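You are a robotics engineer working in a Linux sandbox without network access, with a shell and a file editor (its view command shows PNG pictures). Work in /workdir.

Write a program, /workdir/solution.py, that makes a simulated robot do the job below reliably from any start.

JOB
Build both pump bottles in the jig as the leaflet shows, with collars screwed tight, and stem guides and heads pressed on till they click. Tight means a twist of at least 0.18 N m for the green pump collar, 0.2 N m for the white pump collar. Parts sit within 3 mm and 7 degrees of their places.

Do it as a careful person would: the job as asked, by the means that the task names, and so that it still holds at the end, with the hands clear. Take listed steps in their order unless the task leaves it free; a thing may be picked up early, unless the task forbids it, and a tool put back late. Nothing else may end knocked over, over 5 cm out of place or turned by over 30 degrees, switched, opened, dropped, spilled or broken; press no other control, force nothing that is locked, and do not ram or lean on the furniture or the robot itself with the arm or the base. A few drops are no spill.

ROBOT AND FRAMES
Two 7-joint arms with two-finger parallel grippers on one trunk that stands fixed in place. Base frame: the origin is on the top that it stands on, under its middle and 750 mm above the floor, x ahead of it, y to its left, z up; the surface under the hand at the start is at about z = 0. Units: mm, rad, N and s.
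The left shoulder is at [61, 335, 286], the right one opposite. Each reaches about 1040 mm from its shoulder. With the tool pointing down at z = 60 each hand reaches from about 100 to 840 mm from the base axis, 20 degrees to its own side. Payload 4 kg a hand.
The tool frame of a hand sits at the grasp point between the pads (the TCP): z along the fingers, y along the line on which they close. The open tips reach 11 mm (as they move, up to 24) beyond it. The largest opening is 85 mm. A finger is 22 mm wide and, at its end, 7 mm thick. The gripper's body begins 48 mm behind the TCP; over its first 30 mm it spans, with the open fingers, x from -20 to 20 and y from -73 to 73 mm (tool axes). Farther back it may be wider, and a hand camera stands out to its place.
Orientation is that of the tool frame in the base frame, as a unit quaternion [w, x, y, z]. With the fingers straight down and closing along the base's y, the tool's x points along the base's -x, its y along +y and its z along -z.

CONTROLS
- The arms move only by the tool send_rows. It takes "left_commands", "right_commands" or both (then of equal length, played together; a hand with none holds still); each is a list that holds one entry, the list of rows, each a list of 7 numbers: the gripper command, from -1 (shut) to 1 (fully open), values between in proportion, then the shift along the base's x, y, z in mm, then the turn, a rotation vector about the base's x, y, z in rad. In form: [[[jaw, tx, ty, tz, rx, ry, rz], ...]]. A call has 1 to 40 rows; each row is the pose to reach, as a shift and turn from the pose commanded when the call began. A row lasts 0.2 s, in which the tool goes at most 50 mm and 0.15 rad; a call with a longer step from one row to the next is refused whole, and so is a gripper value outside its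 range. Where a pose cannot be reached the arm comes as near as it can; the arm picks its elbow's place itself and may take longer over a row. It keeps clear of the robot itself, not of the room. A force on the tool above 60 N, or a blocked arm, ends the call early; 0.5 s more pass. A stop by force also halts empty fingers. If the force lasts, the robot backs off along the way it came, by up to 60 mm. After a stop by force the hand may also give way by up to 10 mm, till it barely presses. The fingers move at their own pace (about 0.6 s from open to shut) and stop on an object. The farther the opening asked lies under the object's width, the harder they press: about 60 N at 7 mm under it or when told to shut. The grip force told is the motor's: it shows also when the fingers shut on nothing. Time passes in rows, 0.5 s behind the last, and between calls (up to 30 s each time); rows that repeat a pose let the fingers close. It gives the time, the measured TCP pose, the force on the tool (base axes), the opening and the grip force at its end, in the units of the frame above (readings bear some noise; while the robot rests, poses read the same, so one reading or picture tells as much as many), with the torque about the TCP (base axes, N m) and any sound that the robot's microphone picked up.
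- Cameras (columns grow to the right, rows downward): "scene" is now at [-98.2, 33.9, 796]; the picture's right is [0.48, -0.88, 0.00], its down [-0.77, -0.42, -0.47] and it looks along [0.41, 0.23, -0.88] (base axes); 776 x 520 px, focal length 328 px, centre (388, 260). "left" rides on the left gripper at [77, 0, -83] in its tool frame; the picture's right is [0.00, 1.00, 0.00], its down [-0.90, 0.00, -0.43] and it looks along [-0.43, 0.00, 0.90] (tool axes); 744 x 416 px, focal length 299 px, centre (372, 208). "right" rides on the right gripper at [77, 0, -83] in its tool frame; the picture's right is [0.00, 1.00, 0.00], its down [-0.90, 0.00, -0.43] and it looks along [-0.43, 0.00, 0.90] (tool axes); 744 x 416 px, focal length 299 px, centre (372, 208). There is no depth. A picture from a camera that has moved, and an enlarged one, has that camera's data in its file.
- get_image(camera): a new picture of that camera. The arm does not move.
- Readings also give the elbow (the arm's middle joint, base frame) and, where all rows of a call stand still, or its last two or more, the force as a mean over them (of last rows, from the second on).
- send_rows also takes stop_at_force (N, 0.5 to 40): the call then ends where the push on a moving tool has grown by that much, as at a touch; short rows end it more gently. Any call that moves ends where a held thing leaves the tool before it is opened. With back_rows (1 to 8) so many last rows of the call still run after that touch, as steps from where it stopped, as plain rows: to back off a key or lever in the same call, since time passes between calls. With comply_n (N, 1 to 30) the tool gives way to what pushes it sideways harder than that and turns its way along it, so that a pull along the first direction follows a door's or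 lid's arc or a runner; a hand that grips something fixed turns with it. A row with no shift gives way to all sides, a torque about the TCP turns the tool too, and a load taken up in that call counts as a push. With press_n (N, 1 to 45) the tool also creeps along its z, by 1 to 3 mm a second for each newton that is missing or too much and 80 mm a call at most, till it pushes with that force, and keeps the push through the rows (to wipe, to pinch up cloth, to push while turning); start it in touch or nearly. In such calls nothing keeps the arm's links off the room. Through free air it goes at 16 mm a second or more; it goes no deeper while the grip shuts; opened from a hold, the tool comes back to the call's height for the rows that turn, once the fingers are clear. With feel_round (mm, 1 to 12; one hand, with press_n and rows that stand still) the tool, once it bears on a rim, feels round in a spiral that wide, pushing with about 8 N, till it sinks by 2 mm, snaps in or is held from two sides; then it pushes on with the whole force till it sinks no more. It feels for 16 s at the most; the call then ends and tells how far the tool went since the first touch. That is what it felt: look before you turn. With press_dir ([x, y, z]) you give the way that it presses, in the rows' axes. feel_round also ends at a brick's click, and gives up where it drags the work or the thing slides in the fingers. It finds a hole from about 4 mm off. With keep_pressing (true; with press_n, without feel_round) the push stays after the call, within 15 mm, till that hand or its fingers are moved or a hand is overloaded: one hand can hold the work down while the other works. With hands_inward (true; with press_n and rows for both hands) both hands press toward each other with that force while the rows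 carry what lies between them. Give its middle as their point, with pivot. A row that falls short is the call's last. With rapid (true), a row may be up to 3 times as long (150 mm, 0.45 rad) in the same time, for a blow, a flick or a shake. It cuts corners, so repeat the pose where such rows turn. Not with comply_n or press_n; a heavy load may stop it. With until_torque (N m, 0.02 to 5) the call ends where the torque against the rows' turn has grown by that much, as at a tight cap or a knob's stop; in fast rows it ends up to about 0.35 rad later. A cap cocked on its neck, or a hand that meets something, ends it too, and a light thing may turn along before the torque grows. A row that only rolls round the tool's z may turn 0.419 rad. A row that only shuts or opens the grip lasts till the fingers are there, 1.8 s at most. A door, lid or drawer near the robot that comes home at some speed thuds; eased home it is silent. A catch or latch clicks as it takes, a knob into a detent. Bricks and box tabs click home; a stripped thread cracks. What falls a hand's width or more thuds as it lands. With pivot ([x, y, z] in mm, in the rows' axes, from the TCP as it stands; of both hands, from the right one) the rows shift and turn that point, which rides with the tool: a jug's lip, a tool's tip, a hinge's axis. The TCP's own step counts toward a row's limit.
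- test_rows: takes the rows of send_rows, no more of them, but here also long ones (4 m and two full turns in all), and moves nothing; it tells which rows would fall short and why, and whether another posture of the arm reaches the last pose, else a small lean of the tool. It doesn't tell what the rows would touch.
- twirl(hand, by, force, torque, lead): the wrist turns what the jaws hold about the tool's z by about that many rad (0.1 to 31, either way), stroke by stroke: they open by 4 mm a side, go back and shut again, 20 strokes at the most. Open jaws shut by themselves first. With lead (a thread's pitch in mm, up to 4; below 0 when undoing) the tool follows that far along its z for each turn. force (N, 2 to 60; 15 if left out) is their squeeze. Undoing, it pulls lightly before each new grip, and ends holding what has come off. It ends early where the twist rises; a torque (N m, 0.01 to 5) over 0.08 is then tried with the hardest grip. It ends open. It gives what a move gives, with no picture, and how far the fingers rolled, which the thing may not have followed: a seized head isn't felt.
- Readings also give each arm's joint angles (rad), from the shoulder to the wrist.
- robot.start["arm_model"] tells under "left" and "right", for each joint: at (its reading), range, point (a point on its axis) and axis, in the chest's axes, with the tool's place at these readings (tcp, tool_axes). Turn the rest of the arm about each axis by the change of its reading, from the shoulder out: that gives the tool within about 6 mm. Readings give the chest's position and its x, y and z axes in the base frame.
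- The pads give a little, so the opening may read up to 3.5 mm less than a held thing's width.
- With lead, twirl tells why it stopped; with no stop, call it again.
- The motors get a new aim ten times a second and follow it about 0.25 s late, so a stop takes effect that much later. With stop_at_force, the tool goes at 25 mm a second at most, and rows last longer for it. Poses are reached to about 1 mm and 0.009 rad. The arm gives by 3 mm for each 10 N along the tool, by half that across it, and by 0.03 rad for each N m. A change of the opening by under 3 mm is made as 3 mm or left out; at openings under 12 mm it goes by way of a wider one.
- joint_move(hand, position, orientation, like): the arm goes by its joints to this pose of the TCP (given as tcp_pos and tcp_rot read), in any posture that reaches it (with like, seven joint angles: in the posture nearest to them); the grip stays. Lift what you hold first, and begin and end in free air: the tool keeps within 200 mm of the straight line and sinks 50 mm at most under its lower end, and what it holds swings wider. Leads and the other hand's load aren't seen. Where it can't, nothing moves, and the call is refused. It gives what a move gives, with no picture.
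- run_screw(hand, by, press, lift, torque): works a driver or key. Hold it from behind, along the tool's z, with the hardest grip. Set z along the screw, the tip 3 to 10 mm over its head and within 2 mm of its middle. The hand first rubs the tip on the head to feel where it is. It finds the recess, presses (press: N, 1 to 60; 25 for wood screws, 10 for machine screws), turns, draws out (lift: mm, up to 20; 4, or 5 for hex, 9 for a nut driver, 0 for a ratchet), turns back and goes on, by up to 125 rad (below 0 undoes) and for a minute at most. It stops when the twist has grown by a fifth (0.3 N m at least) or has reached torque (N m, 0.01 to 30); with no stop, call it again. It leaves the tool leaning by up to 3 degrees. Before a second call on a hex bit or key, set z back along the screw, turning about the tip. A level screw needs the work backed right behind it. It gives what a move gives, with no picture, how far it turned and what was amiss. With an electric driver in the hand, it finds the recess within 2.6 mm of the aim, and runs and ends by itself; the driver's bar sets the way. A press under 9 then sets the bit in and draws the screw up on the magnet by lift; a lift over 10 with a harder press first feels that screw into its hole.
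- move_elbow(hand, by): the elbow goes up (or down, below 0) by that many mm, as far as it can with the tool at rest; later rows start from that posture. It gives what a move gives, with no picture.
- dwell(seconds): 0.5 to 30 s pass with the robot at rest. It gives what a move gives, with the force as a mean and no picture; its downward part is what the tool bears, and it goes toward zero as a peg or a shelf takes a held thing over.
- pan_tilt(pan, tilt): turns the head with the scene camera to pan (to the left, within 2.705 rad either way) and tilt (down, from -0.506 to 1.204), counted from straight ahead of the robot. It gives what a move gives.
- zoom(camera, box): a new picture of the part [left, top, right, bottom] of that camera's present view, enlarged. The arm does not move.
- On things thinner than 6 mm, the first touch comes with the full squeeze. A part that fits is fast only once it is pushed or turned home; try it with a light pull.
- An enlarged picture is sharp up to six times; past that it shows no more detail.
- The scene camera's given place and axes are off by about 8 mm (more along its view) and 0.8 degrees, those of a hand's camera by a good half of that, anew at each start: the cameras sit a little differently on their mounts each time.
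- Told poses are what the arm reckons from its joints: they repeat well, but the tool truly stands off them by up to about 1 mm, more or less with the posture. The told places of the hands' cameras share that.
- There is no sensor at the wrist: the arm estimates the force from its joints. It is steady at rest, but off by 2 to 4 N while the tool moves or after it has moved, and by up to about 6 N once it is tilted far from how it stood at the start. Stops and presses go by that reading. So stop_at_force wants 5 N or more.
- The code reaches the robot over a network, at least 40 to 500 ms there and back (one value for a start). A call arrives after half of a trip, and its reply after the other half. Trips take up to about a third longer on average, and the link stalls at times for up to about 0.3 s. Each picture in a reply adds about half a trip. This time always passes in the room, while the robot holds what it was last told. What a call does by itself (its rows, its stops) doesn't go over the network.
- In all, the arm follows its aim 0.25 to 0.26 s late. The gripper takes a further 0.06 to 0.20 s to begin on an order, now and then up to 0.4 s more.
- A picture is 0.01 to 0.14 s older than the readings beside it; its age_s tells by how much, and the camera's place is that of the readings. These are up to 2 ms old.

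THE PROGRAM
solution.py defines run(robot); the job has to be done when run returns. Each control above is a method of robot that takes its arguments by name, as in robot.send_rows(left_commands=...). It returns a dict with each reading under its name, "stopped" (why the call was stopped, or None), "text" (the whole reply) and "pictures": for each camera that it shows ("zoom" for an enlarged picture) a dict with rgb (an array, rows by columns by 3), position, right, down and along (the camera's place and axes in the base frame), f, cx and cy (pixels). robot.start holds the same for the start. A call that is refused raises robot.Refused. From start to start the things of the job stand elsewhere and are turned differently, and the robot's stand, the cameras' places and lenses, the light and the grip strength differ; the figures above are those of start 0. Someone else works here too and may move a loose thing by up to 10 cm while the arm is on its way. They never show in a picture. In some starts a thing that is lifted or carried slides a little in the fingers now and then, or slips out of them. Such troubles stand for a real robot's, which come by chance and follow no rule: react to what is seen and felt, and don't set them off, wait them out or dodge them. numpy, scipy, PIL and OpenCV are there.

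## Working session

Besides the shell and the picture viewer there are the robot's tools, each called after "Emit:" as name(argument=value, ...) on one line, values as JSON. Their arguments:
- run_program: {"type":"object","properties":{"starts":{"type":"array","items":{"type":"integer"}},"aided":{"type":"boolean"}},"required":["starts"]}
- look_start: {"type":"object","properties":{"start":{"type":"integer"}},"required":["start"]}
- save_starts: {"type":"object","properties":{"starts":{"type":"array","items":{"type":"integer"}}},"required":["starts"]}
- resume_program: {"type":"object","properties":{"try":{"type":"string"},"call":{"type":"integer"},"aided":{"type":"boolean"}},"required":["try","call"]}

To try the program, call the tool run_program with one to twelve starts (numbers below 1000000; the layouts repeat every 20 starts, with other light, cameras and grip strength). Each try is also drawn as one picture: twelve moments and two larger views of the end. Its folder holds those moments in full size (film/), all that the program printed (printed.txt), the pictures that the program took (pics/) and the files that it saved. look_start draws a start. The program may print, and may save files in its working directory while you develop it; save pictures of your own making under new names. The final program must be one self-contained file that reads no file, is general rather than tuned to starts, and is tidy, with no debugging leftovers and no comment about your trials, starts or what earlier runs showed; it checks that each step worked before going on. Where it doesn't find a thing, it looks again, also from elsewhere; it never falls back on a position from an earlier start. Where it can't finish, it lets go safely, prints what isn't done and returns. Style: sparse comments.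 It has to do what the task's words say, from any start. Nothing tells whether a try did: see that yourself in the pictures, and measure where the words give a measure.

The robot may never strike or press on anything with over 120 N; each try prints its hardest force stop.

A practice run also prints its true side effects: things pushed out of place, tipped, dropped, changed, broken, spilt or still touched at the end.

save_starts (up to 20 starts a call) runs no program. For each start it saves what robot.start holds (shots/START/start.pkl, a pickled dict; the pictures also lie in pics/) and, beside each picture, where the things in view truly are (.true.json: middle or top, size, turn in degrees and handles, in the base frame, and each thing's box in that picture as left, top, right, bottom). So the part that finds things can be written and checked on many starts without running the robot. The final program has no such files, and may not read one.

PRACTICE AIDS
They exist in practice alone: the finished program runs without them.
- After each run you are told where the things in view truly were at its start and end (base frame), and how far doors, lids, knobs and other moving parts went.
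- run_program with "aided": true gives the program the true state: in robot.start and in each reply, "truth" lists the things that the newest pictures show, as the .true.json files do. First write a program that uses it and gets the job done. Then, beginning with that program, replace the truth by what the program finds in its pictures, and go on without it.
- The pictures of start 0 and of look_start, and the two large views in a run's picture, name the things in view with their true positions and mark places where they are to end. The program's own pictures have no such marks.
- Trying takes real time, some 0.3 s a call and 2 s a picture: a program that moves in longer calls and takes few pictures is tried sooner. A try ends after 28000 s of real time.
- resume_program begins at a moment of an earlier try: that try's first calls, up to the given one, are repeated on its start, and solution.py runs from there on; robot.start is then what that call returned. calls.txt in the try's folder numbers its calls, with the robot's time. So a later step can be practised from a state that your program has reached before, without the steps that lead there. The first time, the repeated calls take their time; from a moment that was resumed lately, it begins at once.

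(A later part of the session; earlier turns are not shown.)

```bash
cd /workdir && cat src/a_geom.py src/b_view.py src/spy.py mk.sh
```

```text
"""Builds both pump bottles in the jig, following the leaflet."""
import copy
from dataclasses import dataclass
from itertools import islice

import cv2
import numpy as np
from scipy import ndimage
from scipy.optimize import least_squares
from scipy.spatial.distance import cdist
from scipy.spatial.transform import Rotation

UP = np.array([0., 0., 1.])


class Trouble(Exception):
    """A step did not go as planned."""


# ---------------------------------------------------------------- geometry

def vec(*values):
    return np.array(values, float)


def norm(v):
    return np.linalg.norm(v, axis=-1)


def unit(v):
    return v / np.maximum(norm(v), 1e-9)[..., None]


def heading(angle):
    return np.stack([np.cos(angle), np.sin(angle), 0 * np.asarray(angle)], -1)


def turn(rotvec):
    rotvec = np.asarray(rotvec, float)
    return Rotation.from_rotvec(rotvec.reshape(-1, 3)).as_matrix().reshape(rotvec.shape + (3,))


def about(axis, angle):
    return turn(np.asarray(angle, float)[..., None] * np.eye(3)[axis])


def rotvec(R):
    return Rotation.from_matrix(R).as_rotvec()


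def swing(a, b):
    """The smallest turn that takes direction a to direction b."""
    cross = np.cross(a, b)
    return turn(unit(cross + 1e-7 * vec(1, 0, 0)) * np.arctan2(norm(cross), (a * b).sum(-1))[..., None])


def lean(axis):
    return np.arccos(np.clip(axis[..., 2], -1, 1))


def wrap(angle):
    return (angle + np.pi) % (2 * np.pi) - np.pi


def grid(*axes):
    return np.stack(np.meshgrid(*axes, indexing='ij'), -1).astype(float)


def apply(R, v):
    return (R @ v[..., None])[..., 0]


def cheapest(cost, count):
    """Indices of the lowest costs; 99 and more means impossible."""
    order = np.argsort(cost, axis=None)[:count]
    return np.unravel_index(order[cost.flat[order] < 99], cost.shape)


def outside(q):
    return norm(np.maximum(q, 0)) + np.minimum(q.max(-1), 0)


class Box:
    def __init__(self, centre, R, half):
        self.centre, self.R, self.half = centre, R, vec(*half)
        self.size = norm(self.half)

    def distance(self, X):
        return outside(abs((X - self.centre) @ self.R) - self.half)

    def hides(self, eye, X):
        """Whether the box lies between the eye and each point."""
        start, ray = (eye - self.centre) @ self.R, (X - eye) @ self.R + 1e-9
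        a, b = (-self.half - start) / ray, (self.half - start) / ray
        return np.maximum(np.minimum(a, b).max(-1), 0) < np.minimum(np.maximum(a, b).min(-1), 1)


class Rod:
    """A cylinder from a to b, grown all round by pad."""

    def __init__(self, a, b, radius, pad=0.):
        self.centre, self.axis, self.half = (a + b) / 2, unit(b - a), norm(b - a) / 2
        self.radius, self.pad = radius, pad
        self.size = np.hypot(self.half, radius) + pad

    def distance(self, X):
        d = X - self.centre
        along = d @ self.axis
        across = np.sqrt(np.maximum((d * d).sum(-1) - along ** 2, 0))
        return outside(np.stack([across - self.radius, abs(along) - self.half], -1)) - self.pad


def ball(centre, radius):
    return Rod(centre, centre + UP / 1000, 0, radius)


def block(low, high):
    low, high = vec(*low), vec(*high)
    return Box((low + high) / 2, np.eye(3), (high - low) / 2)


def clearance(X, radii, solids, cap=25.):
    """Least distance of each set of spheres (..., n, 3) from the solids."""
    flat, r = X.reshape(-1, 3), np.broadcast_to(radii, X.shape[:-1]).ravel()
    least = np.full(len(flat), cap)
    square = (flat * flat).sum(1)
    for s in solids:
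        near = np.flatnonzero(square - 2 * flat @ s.centre + s.centre @ s.centre < (s.size + r + cap) ** 2)
        least[near] = np.minimum(least[near], s.distance(flat[near]) - r[near])
    return least.reshape(X.shape[:-1]).min(-1)


def tightness(room):
    """The cost of passing so near to something; the margins may be used up where there is no other way."""
    return np.maximum(14 - room, 0) / 8 + np.maximum(-room, 0) + 99 * (room < -5)


# ---------------------------------------------------------------- the arms' shape and reach

UPPER_ARM, FOREARM, HAND = 420.8, 314.4, 309.5
SHOULDER = {'left': vec(60, 330, 285.8), 'right': vec(60, -330, 285.8)}
JOINT_SIGNS = {'left': vec(-1, 1, 1, 1, 1, 1, 1), 'right': vec(1, 1, -1, 1, -1, 1, -1)}
PAD_HALF = 11.


def tip_reach(gap):
    return np.sqrt(57.15 ** 2 - (gap / 2 - 5.85) ** 2) - 32.85


def finger_points(gap):
    face = [(2.5, 0), (7.5, .2), (10, 2)] + [(x, back) for x in (4, PAD_HALF) for back in (8, 18, 28)]
    return np.array([(i * x, j * (gap / 2 + y), tip_reach(gap) - back) for x, back in face
                     for y in ((0, 7, 14) if back > 7 else (0, 3.5, 7)) for i in (-1, 1) for j in (-1, 1)])


def hand_spheres(gap):
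    """Centres in the tool frame and radii, margins included."""
    link, knuckle = vec(gap / 2 + 19, tip_reach(gap) - 48), vec(48 + gap / 12, -66 - gap / 5)
    paired = [(0, *link, 20), (0, *(link + knuckle) / 2, 21), (0, *knuckle, 23), (0, 12, -68, 25), (58, 22, -145, 31)]
    single = [(0, 0, -105, 44), (0, 0, -145, 44), (-41, 0, -92, 27), (-41, 0, -112, 27), (77, 0, -94, 30)]
    single += [(0, 0, -z, 50) for z in (190, 230, 270, HAND)]
    rows = np.array(single + paired + [(x, -y, z, r) for x, y, z, r in paired])
    return rows[:, :3], rows[:, 3]


def arm_spheres(side, elbow, wrist):
    upper = [SHOULDER[side] + f * (elbow - SHOULDER[side]) for f in (.4, .6, .8, 1)]
    lower = [elbow + f * (wrist - elbow) for f in (.25, .5, .75)]
    return np.stack(upper + lower, -2), vec(55, 55, 60, 68, 58, 50, 50)


def forward(side, u):
    """Tool place, tool axes, elbow and wrist for joint angles u."""
    upper = about(2, u[..., 0]) @ about(1, u[..., 1])
    lower = upper @ about(2, u[..., 2]) @ about(1, u[..., 3])
    R = lower @ about(2, u[..., 4]) @ about(1, u[..., 5]) @ about(2, u[..., 6] - np.pi)
    elbow = SHOULDER[side] + UPPER_ARM * upper[..., 2]
    wrist = elbow + FOREARM * lower[..., 2]
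    return wrist + HAND * R[..., 2], R, elbow, wrist


def inverse(side, p, R, swivel):
    """Joint angles with the elbow swung to the left by swivel, and the margin to the arm's limits in mm."""
    w = p - HAND * R[..., 2] - SHOULDER[side]
    d = norm(w)
    along = (d * d + UPPER_ARM ** 2 - FOREARM ** 2) / (2 * d)
    out = np.sqrt(np.maximum(UPPER_ARM ** 2 - along ** 2, 1))
    left = unit(np.cross(UP, w))
    e = along[..., None] * unit(w) + out[..., None] * (np.cos(swivel) * np.cross(unit(w), left) + np.sin(swivel) * left)
    back = np.where((unit(e[..., :2]) * unit(w[..., :2])).sum(-1) < -.3, -1, 1)
    u1, u2 = np.arctan2(back * e[..., 1], back * e[..., 0]), back * lean(unit(e))
    upper = about(2, u1) @ about(1, u2)
    f = unit(apply(upper.swapaxes(-1, -2), w - e))
    u3, u4 = np.arctan2(f[..., 1], f[..., 0]), lean(f)
    M = (upper @ about(2, u3) @ about(1, u4)).swapaxes(-1, -2) @ R @ about(2, np.pi)
    flip = np.where(abs(np.arctan2(M[..., 1, 2], M[..., 0, 2])) > 2.2, -1, 1)
    u5, u6 = np.arctan2(flip * M[..., 1, 2], flip * M[..., 0, 2]), flip * lean(M[..., 2])
    u7 = np.arctan2(flip * M[..., 2, 1], -flip * M[..., 2, 0])
    u = np.stack([u1, u2, u3, u4, u5, u6, u7], -1)
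    joints = (vec(2.6, 2.1, 2.6, 9, 2.6, 1.95, 2.9) - abs(u)).min(-1)
    return u, np.minimum.reduce([d - 246, 730 - d, 100 * joints, 100 * (abs(u6) - .2)])


def awkwardness(u):
    """Grows where the arm winds itself up or leans back over its shoulder."""
    return np.maximum(abs(u[..., [0, 2, 4]]) - vec(1.4, .9, 1.3), 0).sum(-1) + 2 * np.maximum(-u[..., 1], 0)


def finger_boxes(p, R, gap):
    """What the fingers hide from their own camera."""
    tip = tip_reach(gap)
    blocks = [((gap / 2 + 3.5, tip - 20), (PAD_HALF + .4, 3.9, 20.4)), ((gap / 2 + 10, tip - 28), (PAD_HALF, 5, 22)),
              ((gap / 2 + 22, tip - 55), (17, 22, 22))]
    return [Box(p + R @ vec(0, side * y, z), R, half) for (y, z), half in blocks for side in (-1, 1)]


# ---------------------------------------------------------------- pictures

class View:
    """A picture with its camera's corrected place and axes."""

    def __init__(self, picture, cast=np.zeros(3)):
        self.rgb = np.asarray(picture['rgb'])
        self.height, self.width = self.rgb.shape[:2]
        self.f = picture['f']
        self.middle = vec(picture['cx'] - .5, picture['cy'] - .5)
        axes = np.stack([picture['right'], picture['down'], picture['along']], 1)
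        self.told = vec(*picture['position']), Rotation.from_matrix(axes).as_matrix()
        self.eye, self.axes = self.told
        self.cast, self.hand, self.screens = cast, None, []

    def correct(self, correction):
        place, axes = self.told
        self.eye, self.axes = place + axes @ correction[:3], axes @ turn(correction[3:] / 100)

    def project(self, X):
        q = (X - self.eye) @ self.axes
        return q[..., :2] / np.maximum(q[..., 2:], 1) * self.f + self.middle

    def scale(self, X):
        """Pixels to the millimetre at X."""
        return self.f / np.maximum((X - self.eye) @ self.axes[:, 2], 1)

    def rays(self, uv):
        return np.concatenate([(uv - self.middle) / self.f, np.ones(uv.shape[:-1] + (1,))], -1) @ self.axes.T

    def on_plane(self, uv, z):
        ray = self.rays(uv)
        return self.eye + ray * ((z - self.eye[2]) / ray[..., 2:])

    def shows(self, uv, border=3):
        return ((uv > border) & (uv < vec(self.width, self.height) - 1 - border)).all(-1)

    def rectified(self, X):
        return sample(self.rgb, self.project(X)).astype(np.float32)


def sample(image, uv):
    flat = uv.reshape(-1, 2).astype(np.float32)
    count = len(flat)
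    flat = np.pad(flat, ((0, -count % 512), (0, 0))).reshape(-1, 512, 2)
    values = cv2.remap(image, flat, None, cv2.INTER_LINEAR, borderMode=cv2.BORDER_REPLICATE)
    return values.reshape(-1, *image.shape[2:])[:count].reshape(uv.shape[:-1] + image.shape[2:])


def tones(rgb):
    """Log brightness, redness and blueness."""
    r, g, b = np.moveaxis(np.log(rgb.astype(np.float32) + 8), -1, 0)
    return np.stack([(r + g + b) / 3, r - g, b - g], -1)


def strongest(values, offsets):
    """Where each row of values peaks, between the samples, and how high; the ends do not count."""
    rows, index = np.arange(len(values)), values[:, 1:-1].argmax(1) + 1
    a, b, c = (values[rows, index + k] for k in (-1, 0, 1))
    place = index + np.clip(.5 * (a - c) / np.minimum(a - 2 * b + c, -1e-9), -1, 1)
    return np.interp(place, np.arange(len(offsets)), offsets), b * (b >= np.maximum(a, c))


def bright_edge(view, X, toward, reach):
    """Pixels near the points X where the picture turns brighter toward the given side, and which points have one."""
    offsets = np.linspace(-reach, reach, 61)
    bright = view.rectified(X[:, None] + toward[:, None] * offsets[:, None]).sum(-1)
    shift, strength = strongest(ndimage.gaussian_filter1d(bright, 3, axis=1, order=1, mode='nearest'), offsets)
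    uv = view.project(X + toward * shift[:, None])
    return uv, view.shows(uv) & (strength > .5 * np.median(strength))


# ---------------------------------------------------------------- the jig and the room round it

JIG_TOP, RING_RADIUS, SOCKET_SPACING = 32., 40., 94.


def find_rings(view, centre, reach, step):
    """Rough centres of the blue and the orange ring, or None."""
    span = np.arange(-reach, reach, step)
    X = grid(centre[0] + span, centre[1] + span, [JIG_TOP])[:, :, 0]
    rgb = view.rectified(X)
    blue = (rgb[..., 2] - rgb[..., 0]) / (rgb.sum(-1) + 30) * view.shows(view.project(X))
    radius = norm(grid(*[np.arange(-(48 // step), 48 // step + 1) * step] * 2))
    band, round_it = (abs(radius - 36.5) < 3), (abs(radius - 44) < 2.5) | (abs(radius - 29.5) < 2)
    kernel = (band / band.sum() - round_it / round_it.sum()).astype(np.float32)
    response = cv2.filter2D(blue.astype(np.float32), -1, kernel)

    def peaks(r):
        at = np.argwhere((r == ndimage.maximum_filter(r, 7)) & (r > .025))
        return [(r[i, j], X[i, j]) for i, j in at]
    pairs = [(min(a, b), A, B) for a, A in peaks(response) for b, B in peaks(-response)
             if abs(norm(A - B) - SOCKET_SPACING) < 13]
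    return np.array(max(pairs, key=lambda pair: pair[0])[1:]) if pairs else None


def ring_edge(view, centre):
    """Pixels on the outer edge of a coloured ring."""
    rays = heading(np.linspace(0, 2 * np.pi, 90, endpoint=False))
    uv, found = bright_edge(view, centre + RING_RADIUS * rays, rays, 5.)
    return uv[found]


def pad_misfit(view, gap):
    """Finds two sharp edges on each fingertip; returns a function that tells how far off the camera sees them."""
    p, R = view.hand
    rows = [(side * (gap / 2 + 1.35), z, side, 0) for side in (-1, 1) for z in np.linspace(8, 34, 12)]
    rows += [(side * (gap / 2 + y), 37.4, 0, 1) for side in (-1, 1) for y in np.linspace(2.7, 5.7, 10)]
    X = p + np.array([(PAD_HALF, y, tip_reach(gap) - z) for y, z, _, _ in rows]) @ R.T
    toward = np.array([(0, y, z) for _, _, y, z in rows]) @ R.T
    uv, found = bright_edge(view, X, toward, 2.5)

    def misfit(correction):
        view.correct(correction)
        return 8 * ((view.eye - X) * unit(np.cross(view.rays(uv), np.cross(toward, R[:, 0])))).sum(1)[found]
    return misfit


def fit_rings(views, edges, rough, correction=None, more=lambda correction: []):
    """Socket centres from the rings' edges; without a correction given, the camera's is fitted too."""
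    blue, orange = rough

    def sockets(x):
        return vec(x[0], x[1], JIG_TOP) + np.outer([.5, -.5], SOCKET_SPACING * heading(x[2]))

    def misfit(x):
        parts = [[4 * (x[3] - RING_RADIUS)]]
        if correction is None:
            parts += [x[4:] / vec(8, 8, 12, 1, 1, 1), more(x[4:])]
        for view, rings in zip(views, edges):
            view.correct(x[4:] if correction is None else correction)
            parts += [norm(view.on_plane(uv, JIG_TOP) - c) - x[3] for uv, c in zip(rings, sockets(x))]
        return np.concatenate(parts)
    x = np.r_[(blue + orange)[:2] / 2, np.arctan2(*(blue - orange)[1::-1]), RING_RADIUS, np.zeros(6 * (correction is None))]
    for scale in (2., .5):
        x = least_squares(misfit, x, loss='soft_l1', f_scale=scale).x
    return sockets(x), x[4:], np.median(abs(misfit(x)))


def best_border(view, score, origins, directions, length):
    """Of the given lines on the table, the one across which score rises most (toward the line's left)."""
    along = np.linspace(*length, 60)[:, None]
    best = -np.inf, None, None
    for direction in directions:
        left = np.cross(UP, direction)
        line = origins[:, None, None] + (along * direction)[:, None] + vec(-11, -5, 5, 11)[:, None] * left
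        values = score(tones(view.rectified(line)))
        rise = np.maximum(values[..., 2:].min(-1) - values[..., :2].max(-1), 0).mean(1)
        rise = ndimage.gaussian_filter1d(rise, 1.5)
        best = max(best, (rise.max(), origins[rise.argmax()], left), key=lambda b: b[0])
    return best


def room_borders(view, jig):
    """The foot lines of the wall and of the leaflet, each as a point and the way into it."""
    def not_wood(t):
        return 1 - np.clip((t[..., 1] - t[..., 2] - .3) / .2, 0, 1)
    foot = vec(jig[0], jig[1], 0)
    wall = best_border(view, not_wood, foot + np.outer(np.arange(250, 600, 2), [0, 1, 0]),
                       heading(np.radians(np.arange(-4, 5))), (100, 480))
    leaflet = best_border(view, lambda t: not_wood(t) * (t[..., 0] > 4.2), foot + np.outer(np.arange(150, 450, 2), [1, 0, 0]),
                          heading(np.radians(np.arange(-110, -69, 2))), (-90, 230))
    return wall, leaflet

import sys, pickle, time, traceback
np.set_printoptions(precision=2, suppress=True, linewidth=220)
_spy = None
def note(*a):
    print('[%d %.0fs]' % (len(_spy.log), _spy.now) if _spy else '', *a, flush=True)
class Spy:
    def __init__(s, robot):
        s._r = robot; s.start = robot.start; s.Refused = robot.Refused; s.now = 0
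        s.log = [('start', {}, s._slim(robot.start))]; s.truth = {}
    def _slim(s, r):
        r = dict(r)
        r['pictures'] = {k: {a: b for a, b in p.items() if a != 'rgb'} for k, p in (r.get('pictures') or {}).items()}
        return r
    def __getattr__(s, name):
        f = getattr(s._r, name)
        def g(**k):
            try: r = f(**k)
            except s.Refused as e:
                s.log.append((name, k, str(e))); raise
            s.log.append((name, k, s._slim(r))); s.now = r.get('time', s.now)
            x = [l for l in r['text'].split('\n') if l.startswith('heard') or l.startswith('stopped') and 'asked' not in l or 'leant' in l]
            if x: note('   TEXT', name, x)
            return r
        return g
_run = run
def run(robot):
    global _spy
    so = sys.stdout; sys.stdout = open('out.txt', 'w'); _spy = Spy(robot); t0 = time.process_time()
    try: _run(_spy)
    except Exception: traceback.print_exc(file=sys.stdout)
    finally:
        note('cpu %.0f' % (time.process_time() - t0))
        pickle.dump(_spy.log, open('log.pkl', 'wb')); sys.stdout.close(); sys.stdout = so
        print(''.join(l[:200] for l in open('out.txt').readlines()[-2:]))
# sh mk.sh -> final solution.py ; sh mk.sh dev [extra.py] -> with logging
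cd /workdir
python3 - "$@" <<'PY'
import sys,glob
dev=len(sys.argv)>1
files=sorted(glob.glob('src/?_*.py'))+sys.argv[2:]+(['src/spy.py'] if dev else [])
s='\n\n\n'.join(open(f).read().strip('\n') for f in files)+'\n'
if not dev:
    s=''.join(l for l in s.splitlines(True) if not l.rstrip().endswith('#dbg')).replace('Refused as refusal','Refused')
open('solution.py','w').write(s); compile(s,'solution.py','exec'); print(len(s.splitlines()),'lines')
PY
```

```bash
cd /workdir; ls tmp dev; cat tmp/o.sh; cat tmp/sv.sh tmp/dr.sh; cat tmp/dry.py
```

```text
dev:
base.py
e1.py
e2.py
e3.py
e4.py
e5.py
e6.py
e7.py
e8.py
e9.py
kin.py
s1.py
src_024
src_025
wob.py

tmp:
a.png
all.txt
b.png
b1.py
c.png
c1.py
cache.py
cal.pkl
cal.py
col.py
det.py
det2.py
dr.sh
dry.py
dump.py
ih.py
m.py
mont.py
mv.py
o.sh
o1.txt
o2.txt
pk.py
pk2.py
pk3.py
prof.py
rect.py
rp.py
sc0.png
sc1.png
sc2.png
sc3.png
sc4.png
scene100.pkl
scene105.pkl
scene106.pkl
scene111.pkl
scene117.pkl
scene121.pkl
scene128.pkl
scene132.pkl
scene143.pkl
scene15.pkl
scene150.pkl
scene19.pkl
scene9.pkl
shape.py
sim.py
sv.py
sv.sh
t.py
t1.py
t2.py
t3.py
t4.py
t5.py
t6.py
t7.py
t8.py
# sh tmp/o.sh RUN  -> condensed log
cut -c1-190 /workdir/runs/$1/out.txt | grep -v "gripped\|cal \|   at\|   gap\|TEXT.*stopped in row\|bore\|found\|^  File\|^    \|^Trace" | sed 's/^\[\([0-9]*\) [0-9]*s\]/\1/; s/np.float64//g; s/  */ /g; s/\[ /[/g; s/ \]/]/g'
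export OMP_NUM_THREADS=1 OPENBLAS_NUM_THREADS=1
python3 -m tmp.sv 023_start{100,121,143,105,106,128} 024_start9 > tmp/o1.txt 2>&1 & python3 -m tmp.sv 023_start{150,111,132,117} 024_start{15,19} > tmp/o2.txt 2>&1; wait; cat tmp/o1.txt tmp/o2.txt
export OMP_NUM_THREADS=1 OPENBLAS_NUM_THREADS=1
python3 -m tmp.dry 100 121 143 105 106 9 > tmp/o1.txt 2>&1 & python3 -m tmp.dry 128 150 111 132 117 15 > tmp/o2.txt 2>&1; wait; cat tmp/o1.txt tmp/o2.txt | sed 's/np.float64//g; s/array//g; s/ s0.0//g'
from tmp.rp import *
import tmp.rp as m
from tmp.sim import Dry
def cached(s):
    c=pickle.load(open(f'tmp/scene{s}.pkl','rb')); j=Job(Dry(s%20)); j.set_jig(c['sockets']); j.borders=c['borders']
    def mk(t,d):
        o=object.__new__(getattr(m,t)); o.__dict__.update(d); return o
    j.fittings={k:[mk(*x) for x in v] for k,v in c['fit'].items()}; j.fence()
    j.loose=[Part(KINDS[k],*a) for k,*a in c['loose']]
    j.pumps=[Pump(g,t,k) for (g,t),k in zip(COLOURS,j.sockets)]
    return j
class DJ(Job):
    def take(j,options):
        plan=min(options,key=lambda p:p.cost); a=plan.arm; j.make_way(a); j.go(a,*plan.start); j.forget(plan.part)
        a.held=plan.part.carried(np.zeros(3),np.eye(3)); a.held.foot,a.held.R=-plan.grip[1].T@plan.grip[0],plan.grip[1].T
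        j.o.append(f"{plan.part.kind.name[:2]}{a.side[0].upper()} {plan.cost:.1f} s{lean(-plan.grip[1][:,2]):.1f}"+('n' if plan.opening<plan.part.kind.width+10 else '')); return a
    def set_down(j,a):
        w=j.bring(a,onto_table(a.held.kind,*j.free_spots(a.p))); j.loose.append(Part(a.held.kind,a.held.colour,w.foot,w.axes)); a.held=None; j.o[-1]+=f' ASIDE{w.foot[:2].round()}'
    def shove(j,options):
        cost,a,part,start,p=min(options,key=lambda o:o[0]); j.make_way(a); j.go(a,*start); part.foot=part.foot+(SHOVE-5)*start[1][:,1]; j.o.append(f'SHOVE{a.side[0]} {cost:.1f} {start[1][:,1:].T.ravel()}')
    def put_in(j,a,pump):
        k=a.held.kind; j.bring(a,into_pump(k,pump.axis,j.spout_axes),pump.parts.values()); a.held=None; pump.parts[k]=pump.fitted(k,j.spout_axes)
        if k in (BALL,SPRING):
            try: a.vantage(vec(*pump.axis,MOUTH),190,UP,ALL_ROUND,j.solids(a),[0])
            except Trouble: j.o[-1]+=' NOBORE'
if __name__=='__main__':
  for s in map(int,sys.argv[1:]):
    m.note=lambda *a:None
    j=cached(s); j.__class__=DJ; j.o=[]; t=time.time()
    try:
        j.tidy(); j.o.append('tidied %d'%(time.time()-t))
        for kind in ORDER:
            for pump in j.pumps: j.put_in(j.fetch(kind,pump),pump)
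    except (Trouble,Hopeless) as e: j.o.append('!!'+str(e))
    print(s,' | '.join(j.o),round(time.time()-t),flush=True)
```

```bash
cd /workdir && cat dev/wob.py; cat tmp/b1.py; cat tmp/rp.py; cat tmp/sv.py; cat tmp/t.py
```

```text
import numpy as np
from scipy.spatial.transform import Rotation as Ro
np.set_printoptions(precision=1,suppress=True)
def run(robot):
    S=dict(robot.start)
    collar=S['left_finger_gap']>25
    L,top,centre=(29.6,134.5,np.array([227.6,103.2])) if collar else (142,60,np.array([277.9,296.7]))
    def P(): return np.array(S['left_tcp_pos'])
    def R(): return Ro.from_quat(np.roll(S['left_tcp_rot'],-1))
    R0=R()
    def rows(r,**k):
        S.update(robot.send_rows(left_commands=[[[-1,*map(float,x)] for x in r]],**k)); return S['stopped']
    def line(p,step=10,**k):
        c=np.r_[p-P(),(R0*R().inv()).as_rotvec()]; n=int(np.clip(np.ceil(np.linalg.norm(c[:3])/step),1,38))
        return rows(np.outer(np.minimum(np.arange(1,n+2)/n,1),c),**k)
    out=open('out.txt','w')
    for amp,press,n in ((.05,6,6),(.09,6,8),(.05,9,6)):
      for off in ((-1.2,0),(0,1.2),(.8,-.8),(-1.5,-1.2),(2,.5)):
        line(np.r_[P()[:2],top+L+2]); line(np.r_[centre+off,top+L]); line(np.r_[centre+off,top+L])
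        s=line(np.r_[P()[:2],top+L-12],1.2,stop_at_force=7); a=P()
        if not s or a[2]-L<top-8: print(amp,press,off,'in at once',a-[*centre,L],file=out); continue
        ang=np.arange(2*n)*2*np.pi/n
        w=np.r_[amp*np.c_[np.cos(ang),np.sin(ang),0*ang],np.zeros((2,3))]
        d=np.array([0,0,-L if collar else -(L-72)])
        t=S['time']
        s=rows(np.c_[d-Ro.from_rotvec(w).apply(d),w],press_n=press,press_dir=[0,0,-1])
        print(amp,press,off,a-[*centre,L],P()-[*centre,L],np.array(S['left_ft_force']),S['left_finger_gap'],round(S['time']-t,1),s,file=out,flush=True)
        robot.zoom(camera='left',box=[272,170,472,282])
    out.close(); print(open('out.txt').read())
from tmp.rp import *
ims=[]; out=[]
for d in sorted(glob.glob('runs/025_*')):
    txt=open(d+'/out.txt').read()
    r=None
    for m in re.finditer(r'\[(\d+) \d+s\]\s+bore (\w+) ([\d.]+)',txt):
        r=r or Replay(d)
        i=int(m.group(1))-1
        v=r.view(i)
        ax=vec(*map(float,re.findall(r'sight \[.*?\] [\d.]+ \[(.*?)\]',txt[:m.start()])[-1].split()))
        ch=Part(CHAMBER,'cream',vec(*ax,17),np.eye(3),113.)
        develop(v,ch.middle())
        ax=ax+level_shift([ch],[v],(),3)[0][:2]
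        def rings(z,*radii): return v.rectified(vec(*ax,z)+np.multiply.outer(radii,CIRCLE)).sum(-1)
        ref=np.median(rings(MOUTH,9))
        prof=rings(90,*np.arange(4,9.1,.5))/ref
        print(d[-3:],m.group(2)[:4],m.group(3),'eye',(v.eye-vec(*ax,143)).round(0),prof.mean(1),'%.2f'%rings(90,*np.arange(5.5,7.9,.3)).mean().__truediv__(ref))
        if m.group(2)=='ball':
            h,w=v.rgb.shape[:2]
            im=cv2.resize(v.rgb[:,w//2-h//2:w//2+h//2][h//4:-h//4,h//4:-h//4],(300,300))
            cv2.putText(im,'%s %s %s'%(d[-3:],m.group(3),v.side),(3,15),0,.55,(255,0,0),2)
            ims.append(im)
montage(ims[:8],4,270)
"""replay helpers: from tmp.rp import *"""
import pickle,glob,os,sys,time,re
import numpy as np, cv2
np.set_printoptions(precision=2,suppress=True,linewidth=220)
def note(*a): print(*a)
for _f in sorted(glob.glob('/workdir/src/?_*.py')): exec(compile(open(_f).read(),_f,'exec'))
def folder(r): return r if os.path.isdir(r) else sorted(glob.glob('/workdir/runs/'+r+'*'))[-1]
class End(Exception): pass
class Replay:
    class Refused(Exception): pass
    def __init__(s,run):
        s.dir=folder(run); s.all=pickle.load(open(s.dir+'/log.pkl','rb')); s.log=[0]
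        s.files={}
        for f in glob.glob(s.dir+'/pics/*.png'):
            n,c=os.path.basename(f)[:-4].split('_'); s.files[int(n),c]=f
        s.order=sorted(k for k in s.files if k[0]>0)
        mine=[(i,c) for i,l in enumerate(s.all) if i and not isinstance(l[2],str) for c in l[2]['pictures']]
        s.map=dict(zip(mine,s.order)); s.start=s.reply(0)
    def reply(s,i):
        r=dict(s.all[i][2]); r['pictures']={c:dict(p,rgb=cv2.imread(s.files[s.map[i,c] if i else (0,c)])[:,:,::-1].copy()) for c,p in r['pictures'].items()}
        return r
    def __getattr__(s,name):
        def g(**k):
            i=len(s.log)
            if i>=len(s.all) or s.all[i][0]!=name: raise End(f'{i} {name} {k}')
            s.log.append(0)
            if isinstance(s.all[i][2],str): raise s.Refused(s.all[i][2])
            return s.reply(i)
        return g
    def state(s,i): return next(l[2] for l in s.all[i::-1] if not isinstance(l[2],str) and 'left_tcp_pos' in l[2])
    def zooms(s): return [i for i,l in enumerate(s.all) if l[0]=='zoom']
    def view(s,i):
        r=s.reply(i); h=s.all[i][1]['camera']
        if 'arms' not in s.__dict__:
            s.arms={k:Arm(s,k,dict(s.start)) for k in SHOULDER}
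            F=[[vec(*map(float,x.split())) for x in m] for m in re.findall(r'fit \[(.*?)\] \[(.*?)\] \[(.*?)\]',open(s.dir+'/out.txt').read())]
            if '/023_' in s.dir and os.path.exists('/workdir/tmp/cal.pkl'):
                c=pickle.load(open('/workdir/tmp/cal.pkl','rb'))[s.dir[-3:]]; F=[(c[k][0][:,:2],c[k][1],c[k][2]*vec(0,1,1)) for k in ('right','left')]
            for k,f in zip(('right','left'),F): s.arms[k].correction,s.arms[k].cast=f[1:]; s.sockets=np.c_[f[0].reshape(2,2),[32,32]]
        a=s.arms[h]; a.readings=s.state(i); v=a.view(r['pictures']['zoom']); v.side=h; v.truth=r.get('truth'); v.index=i; v.state=a.readings
        return v
def montage(ims,n=3,w=560,out='/workdir/tmp/a.png'):
    a=[cv2.resize(np.ascontiguousarray(im[:,:,::-1]),(w,int(w*im.shape[0]/im.shape[1])),interpolation=cv2.INTER_AREA) for im in ims]
    h=max(x.shape[0] for x in a); a=[np.pad(x,((0,h-x.shape[0]),(0,0),(0,0))) for x in a]
    while len(a)%n: a.append(0*a[0])
    cv2.imwrite(out,np.vstack([np.hstack(a[i:i+n]) for i in range(0,len(a),n)]))
def dots(im,uv,c=(255,0,0),r=1):
    for p in np.reshape(uv,(-1,2)):
        if np.isfinite(p).all() and abs(p).max()<5000: cv2.circle(im,(int(round(p[0]*8)),int(round(p[1]*8))),r*8,c,-1,cv2.LINE_AA,3)

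def truth(r):
    T={}
    for l in r.all:
        if not isinstance(l[2],str):
            for t in l[2].get('truth') or []: T[t['name'],tuple(t['centre'])]=t
    return list(T.values())
KINDS={'bottle':BOTTLE,'chamber':CHAMBER,'ball':BALL,'spring':SPRING,'piston':PISTON,'collar':COLLAR,'guide':GUIDE,'head':HEAD}
def true_parts(T):
    out=[]
    for t in T:
        n=t['name']; k=[v for a,v in KINDS.items() if n.endswith(a)]
        if not k or n.startswith('green pump head') or t['centre'][0]>600: continue
        k=k[0]; c=next((c for c in('green','white','blue','brown') if c in n),{'spring':'steel','ball':'steel','piston':'cream','chamber':'cream'}.get(k.name))
        R=about(2,np.radians(t['yaw'] or 0))@about(0,np.radians(t['tilt'] or 0))
        f=vec(*t['centre'])-R[:,2]*k.height/2-(12.5*R[:,0]*-1 if k is HEAD else 0)
        p=Part(k,c,f,R); p.t=t; out.append(p)
    return out
def draw(view,parts,c=(255,0,0),up=1):
    im=cv2.resize(view.rgb,None,fx=up,fy=up,interpolation=cv2.INTER_CUBIC)
    for p in parts: dots(im,(p.outline(view)[1]+.5)*up-.5,c,1)
    return im
def crop(im,view,X,half,up=1):
    u=(view.project(X)+.5)*up; h=half*view.scale(X)*up
    return cv2.warpAffine(im,np.array([[150/h,0,150-u[0]*150/h],[0,150/h,150-u[1]*150/h]]),(300,300),flags=cv2.INTER_AREA)
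OLD={'left':vec(-1.3,4.5,-.6,-.1,.68,.64),'right':vec(.22,1.23,-5.09,.16,-1.42,.35)}
def old_views(run):
    out=[]; st=pickle.load(open('/workdir/shots/19/start.pkl','rb'))
    class Rb: start=st; log=[0]
    for l in pickle.load(open(folder(run)+'/log.pkl','rb')):
        if l['cam']=='scene': continue
        a=Arm(Rb,l['cam'],dict(st)); a.correction=OLD[l['cam']]; a.readings=l['state']; a.cast=vec(0,.03,-.09)
        v=a.view(l['pic']); v.tag=l['tag']; v.truth=l['truth']; v.side=l['cam']; v.state=l['state']; out.append(v)
    return out
# python3 -m tmp.sv RUN... : survey of recorded views against truth
from tmp.rp import *
import tmp.rp as m
from tmp.sim import Dry
m.note=lambda *a:None
def surveyed(run):
    r=Replay(run); z=r.zooms(); r.view(z[0]); s=int(run.split('start')[1])
    d=Dry(s%20); d.start=r.start; d.s=dict(r.start); j=Bench(d); j.find_jig(); j.set_jig(r.sockets); j.fence()
    j.pumps=[Pump(g,t,k) for (g,t),k in zip(COLOURS,j.sockets)]
    fits=[int(x) for x in re.findall(r'\[(\d+) \d+s\] fit',open(r.dir+'/out.txt').read())]
    Z=[[i for i in z if i>=f][:4] for f in fits] if '/023_' not in r.dir else [z[4:8],z[12:16]]
    j.views_of=lambda arm,c,h:[develop(r.view(i),c) for i in Z[arm is j.left]]
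    j.survey(j.jig+SMALL_PARTS,ORDER[2:]); j.survey(j.jig+TALL_PARTS,ORDER[:2])
    return r,j
def centre(f): return f.at(f.kind.height/2)+(12.5*f.R[:,0] if f.kind is HEAD else 0)
if __name__=='__main__':
  for run in sys.argv[1:]:
    t=time.time(); r,j=surveyed(run); out=[]; s=int(run.split('start')[1])
    first={}
    for l in r.all[:40]:
        if not isinstance(l[2],str):
            for x in l[2].get('truth') or []: first[x['name'],tuple(x['centre'])]=x
    for p in true_parts(first.values()):
        c=[f for f in j.loose if str(f)==str(p)]
        if not c: out.append(f'MISSING {p}'); continue
        f=min(c,key=lambda f:norm(centre(f)-p.t['centre'])); d=centre(f)-p.t['centre']; a=np.degrees(lean(f.R[:,2]))
        if norm(d[:2])>2.2 or abs(d[2])>.9 or abs(min(a,180-a)-min(p.t['tilt'],180-p.t['tilt']))>1 or 0<f.score<.6: out.append(f"{f} {norm(d[:2]):.1f},{d[2]:.1f} {a:.0f}/{p.t['tilt']} {f.score:.2f}")
    print(run,len(j.loose),f'{time.time()-t:.0f}s',' | '.join(out),flush=True)
    pickle.dump(dict(loose=[(p.kind.name,p.colour,p.foot,p.R,p.bare) for p in j.loose],fit={k:[(type(x).__name__,x.__dict__) for x in v] for k,v in j.fittings.items()},sockets=j.sockets,borders=j.borders),open(f'tmp/scene{s}.pkl','wb'))
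from tmp.dry import *
for s in map(int,sys.argv[1:]):
    j=cached(s)
    j.loose=[p for p in j.loose if p.kind in (GUIDE,HEAD)]
    for pump in j.pumps:
        for kind in ORDER[:6]: pump.parts[kind]=Part(kind,'x',vec(*pump.axis,kind.seat))
    for pump in j.pumps:
        t=time.time(); solids=j.solids(None,list(pump.parts.values()))
        for h in j.arms:
            o=list(screwings(h,j.other(h),pump.axis,j.ceiling(),solids))
            if not o: print(s,pump.glass,h.side,'none'); continue
            c,_,(hp,hR,hu),p,(tp,tR,tu),L=min(o,key=lambda x:x[0])
            print(s,pump.glass,pump.axis.round(),h.side,len(o),'%.1f'%c,'hold',-hR[:,2],'cam',hR[2,0].round(1),hu.round(1),'turn',-tR[:,2],tu.round(1),'len %.1f'%L,'%.0fs'%(time.time()-t))
```

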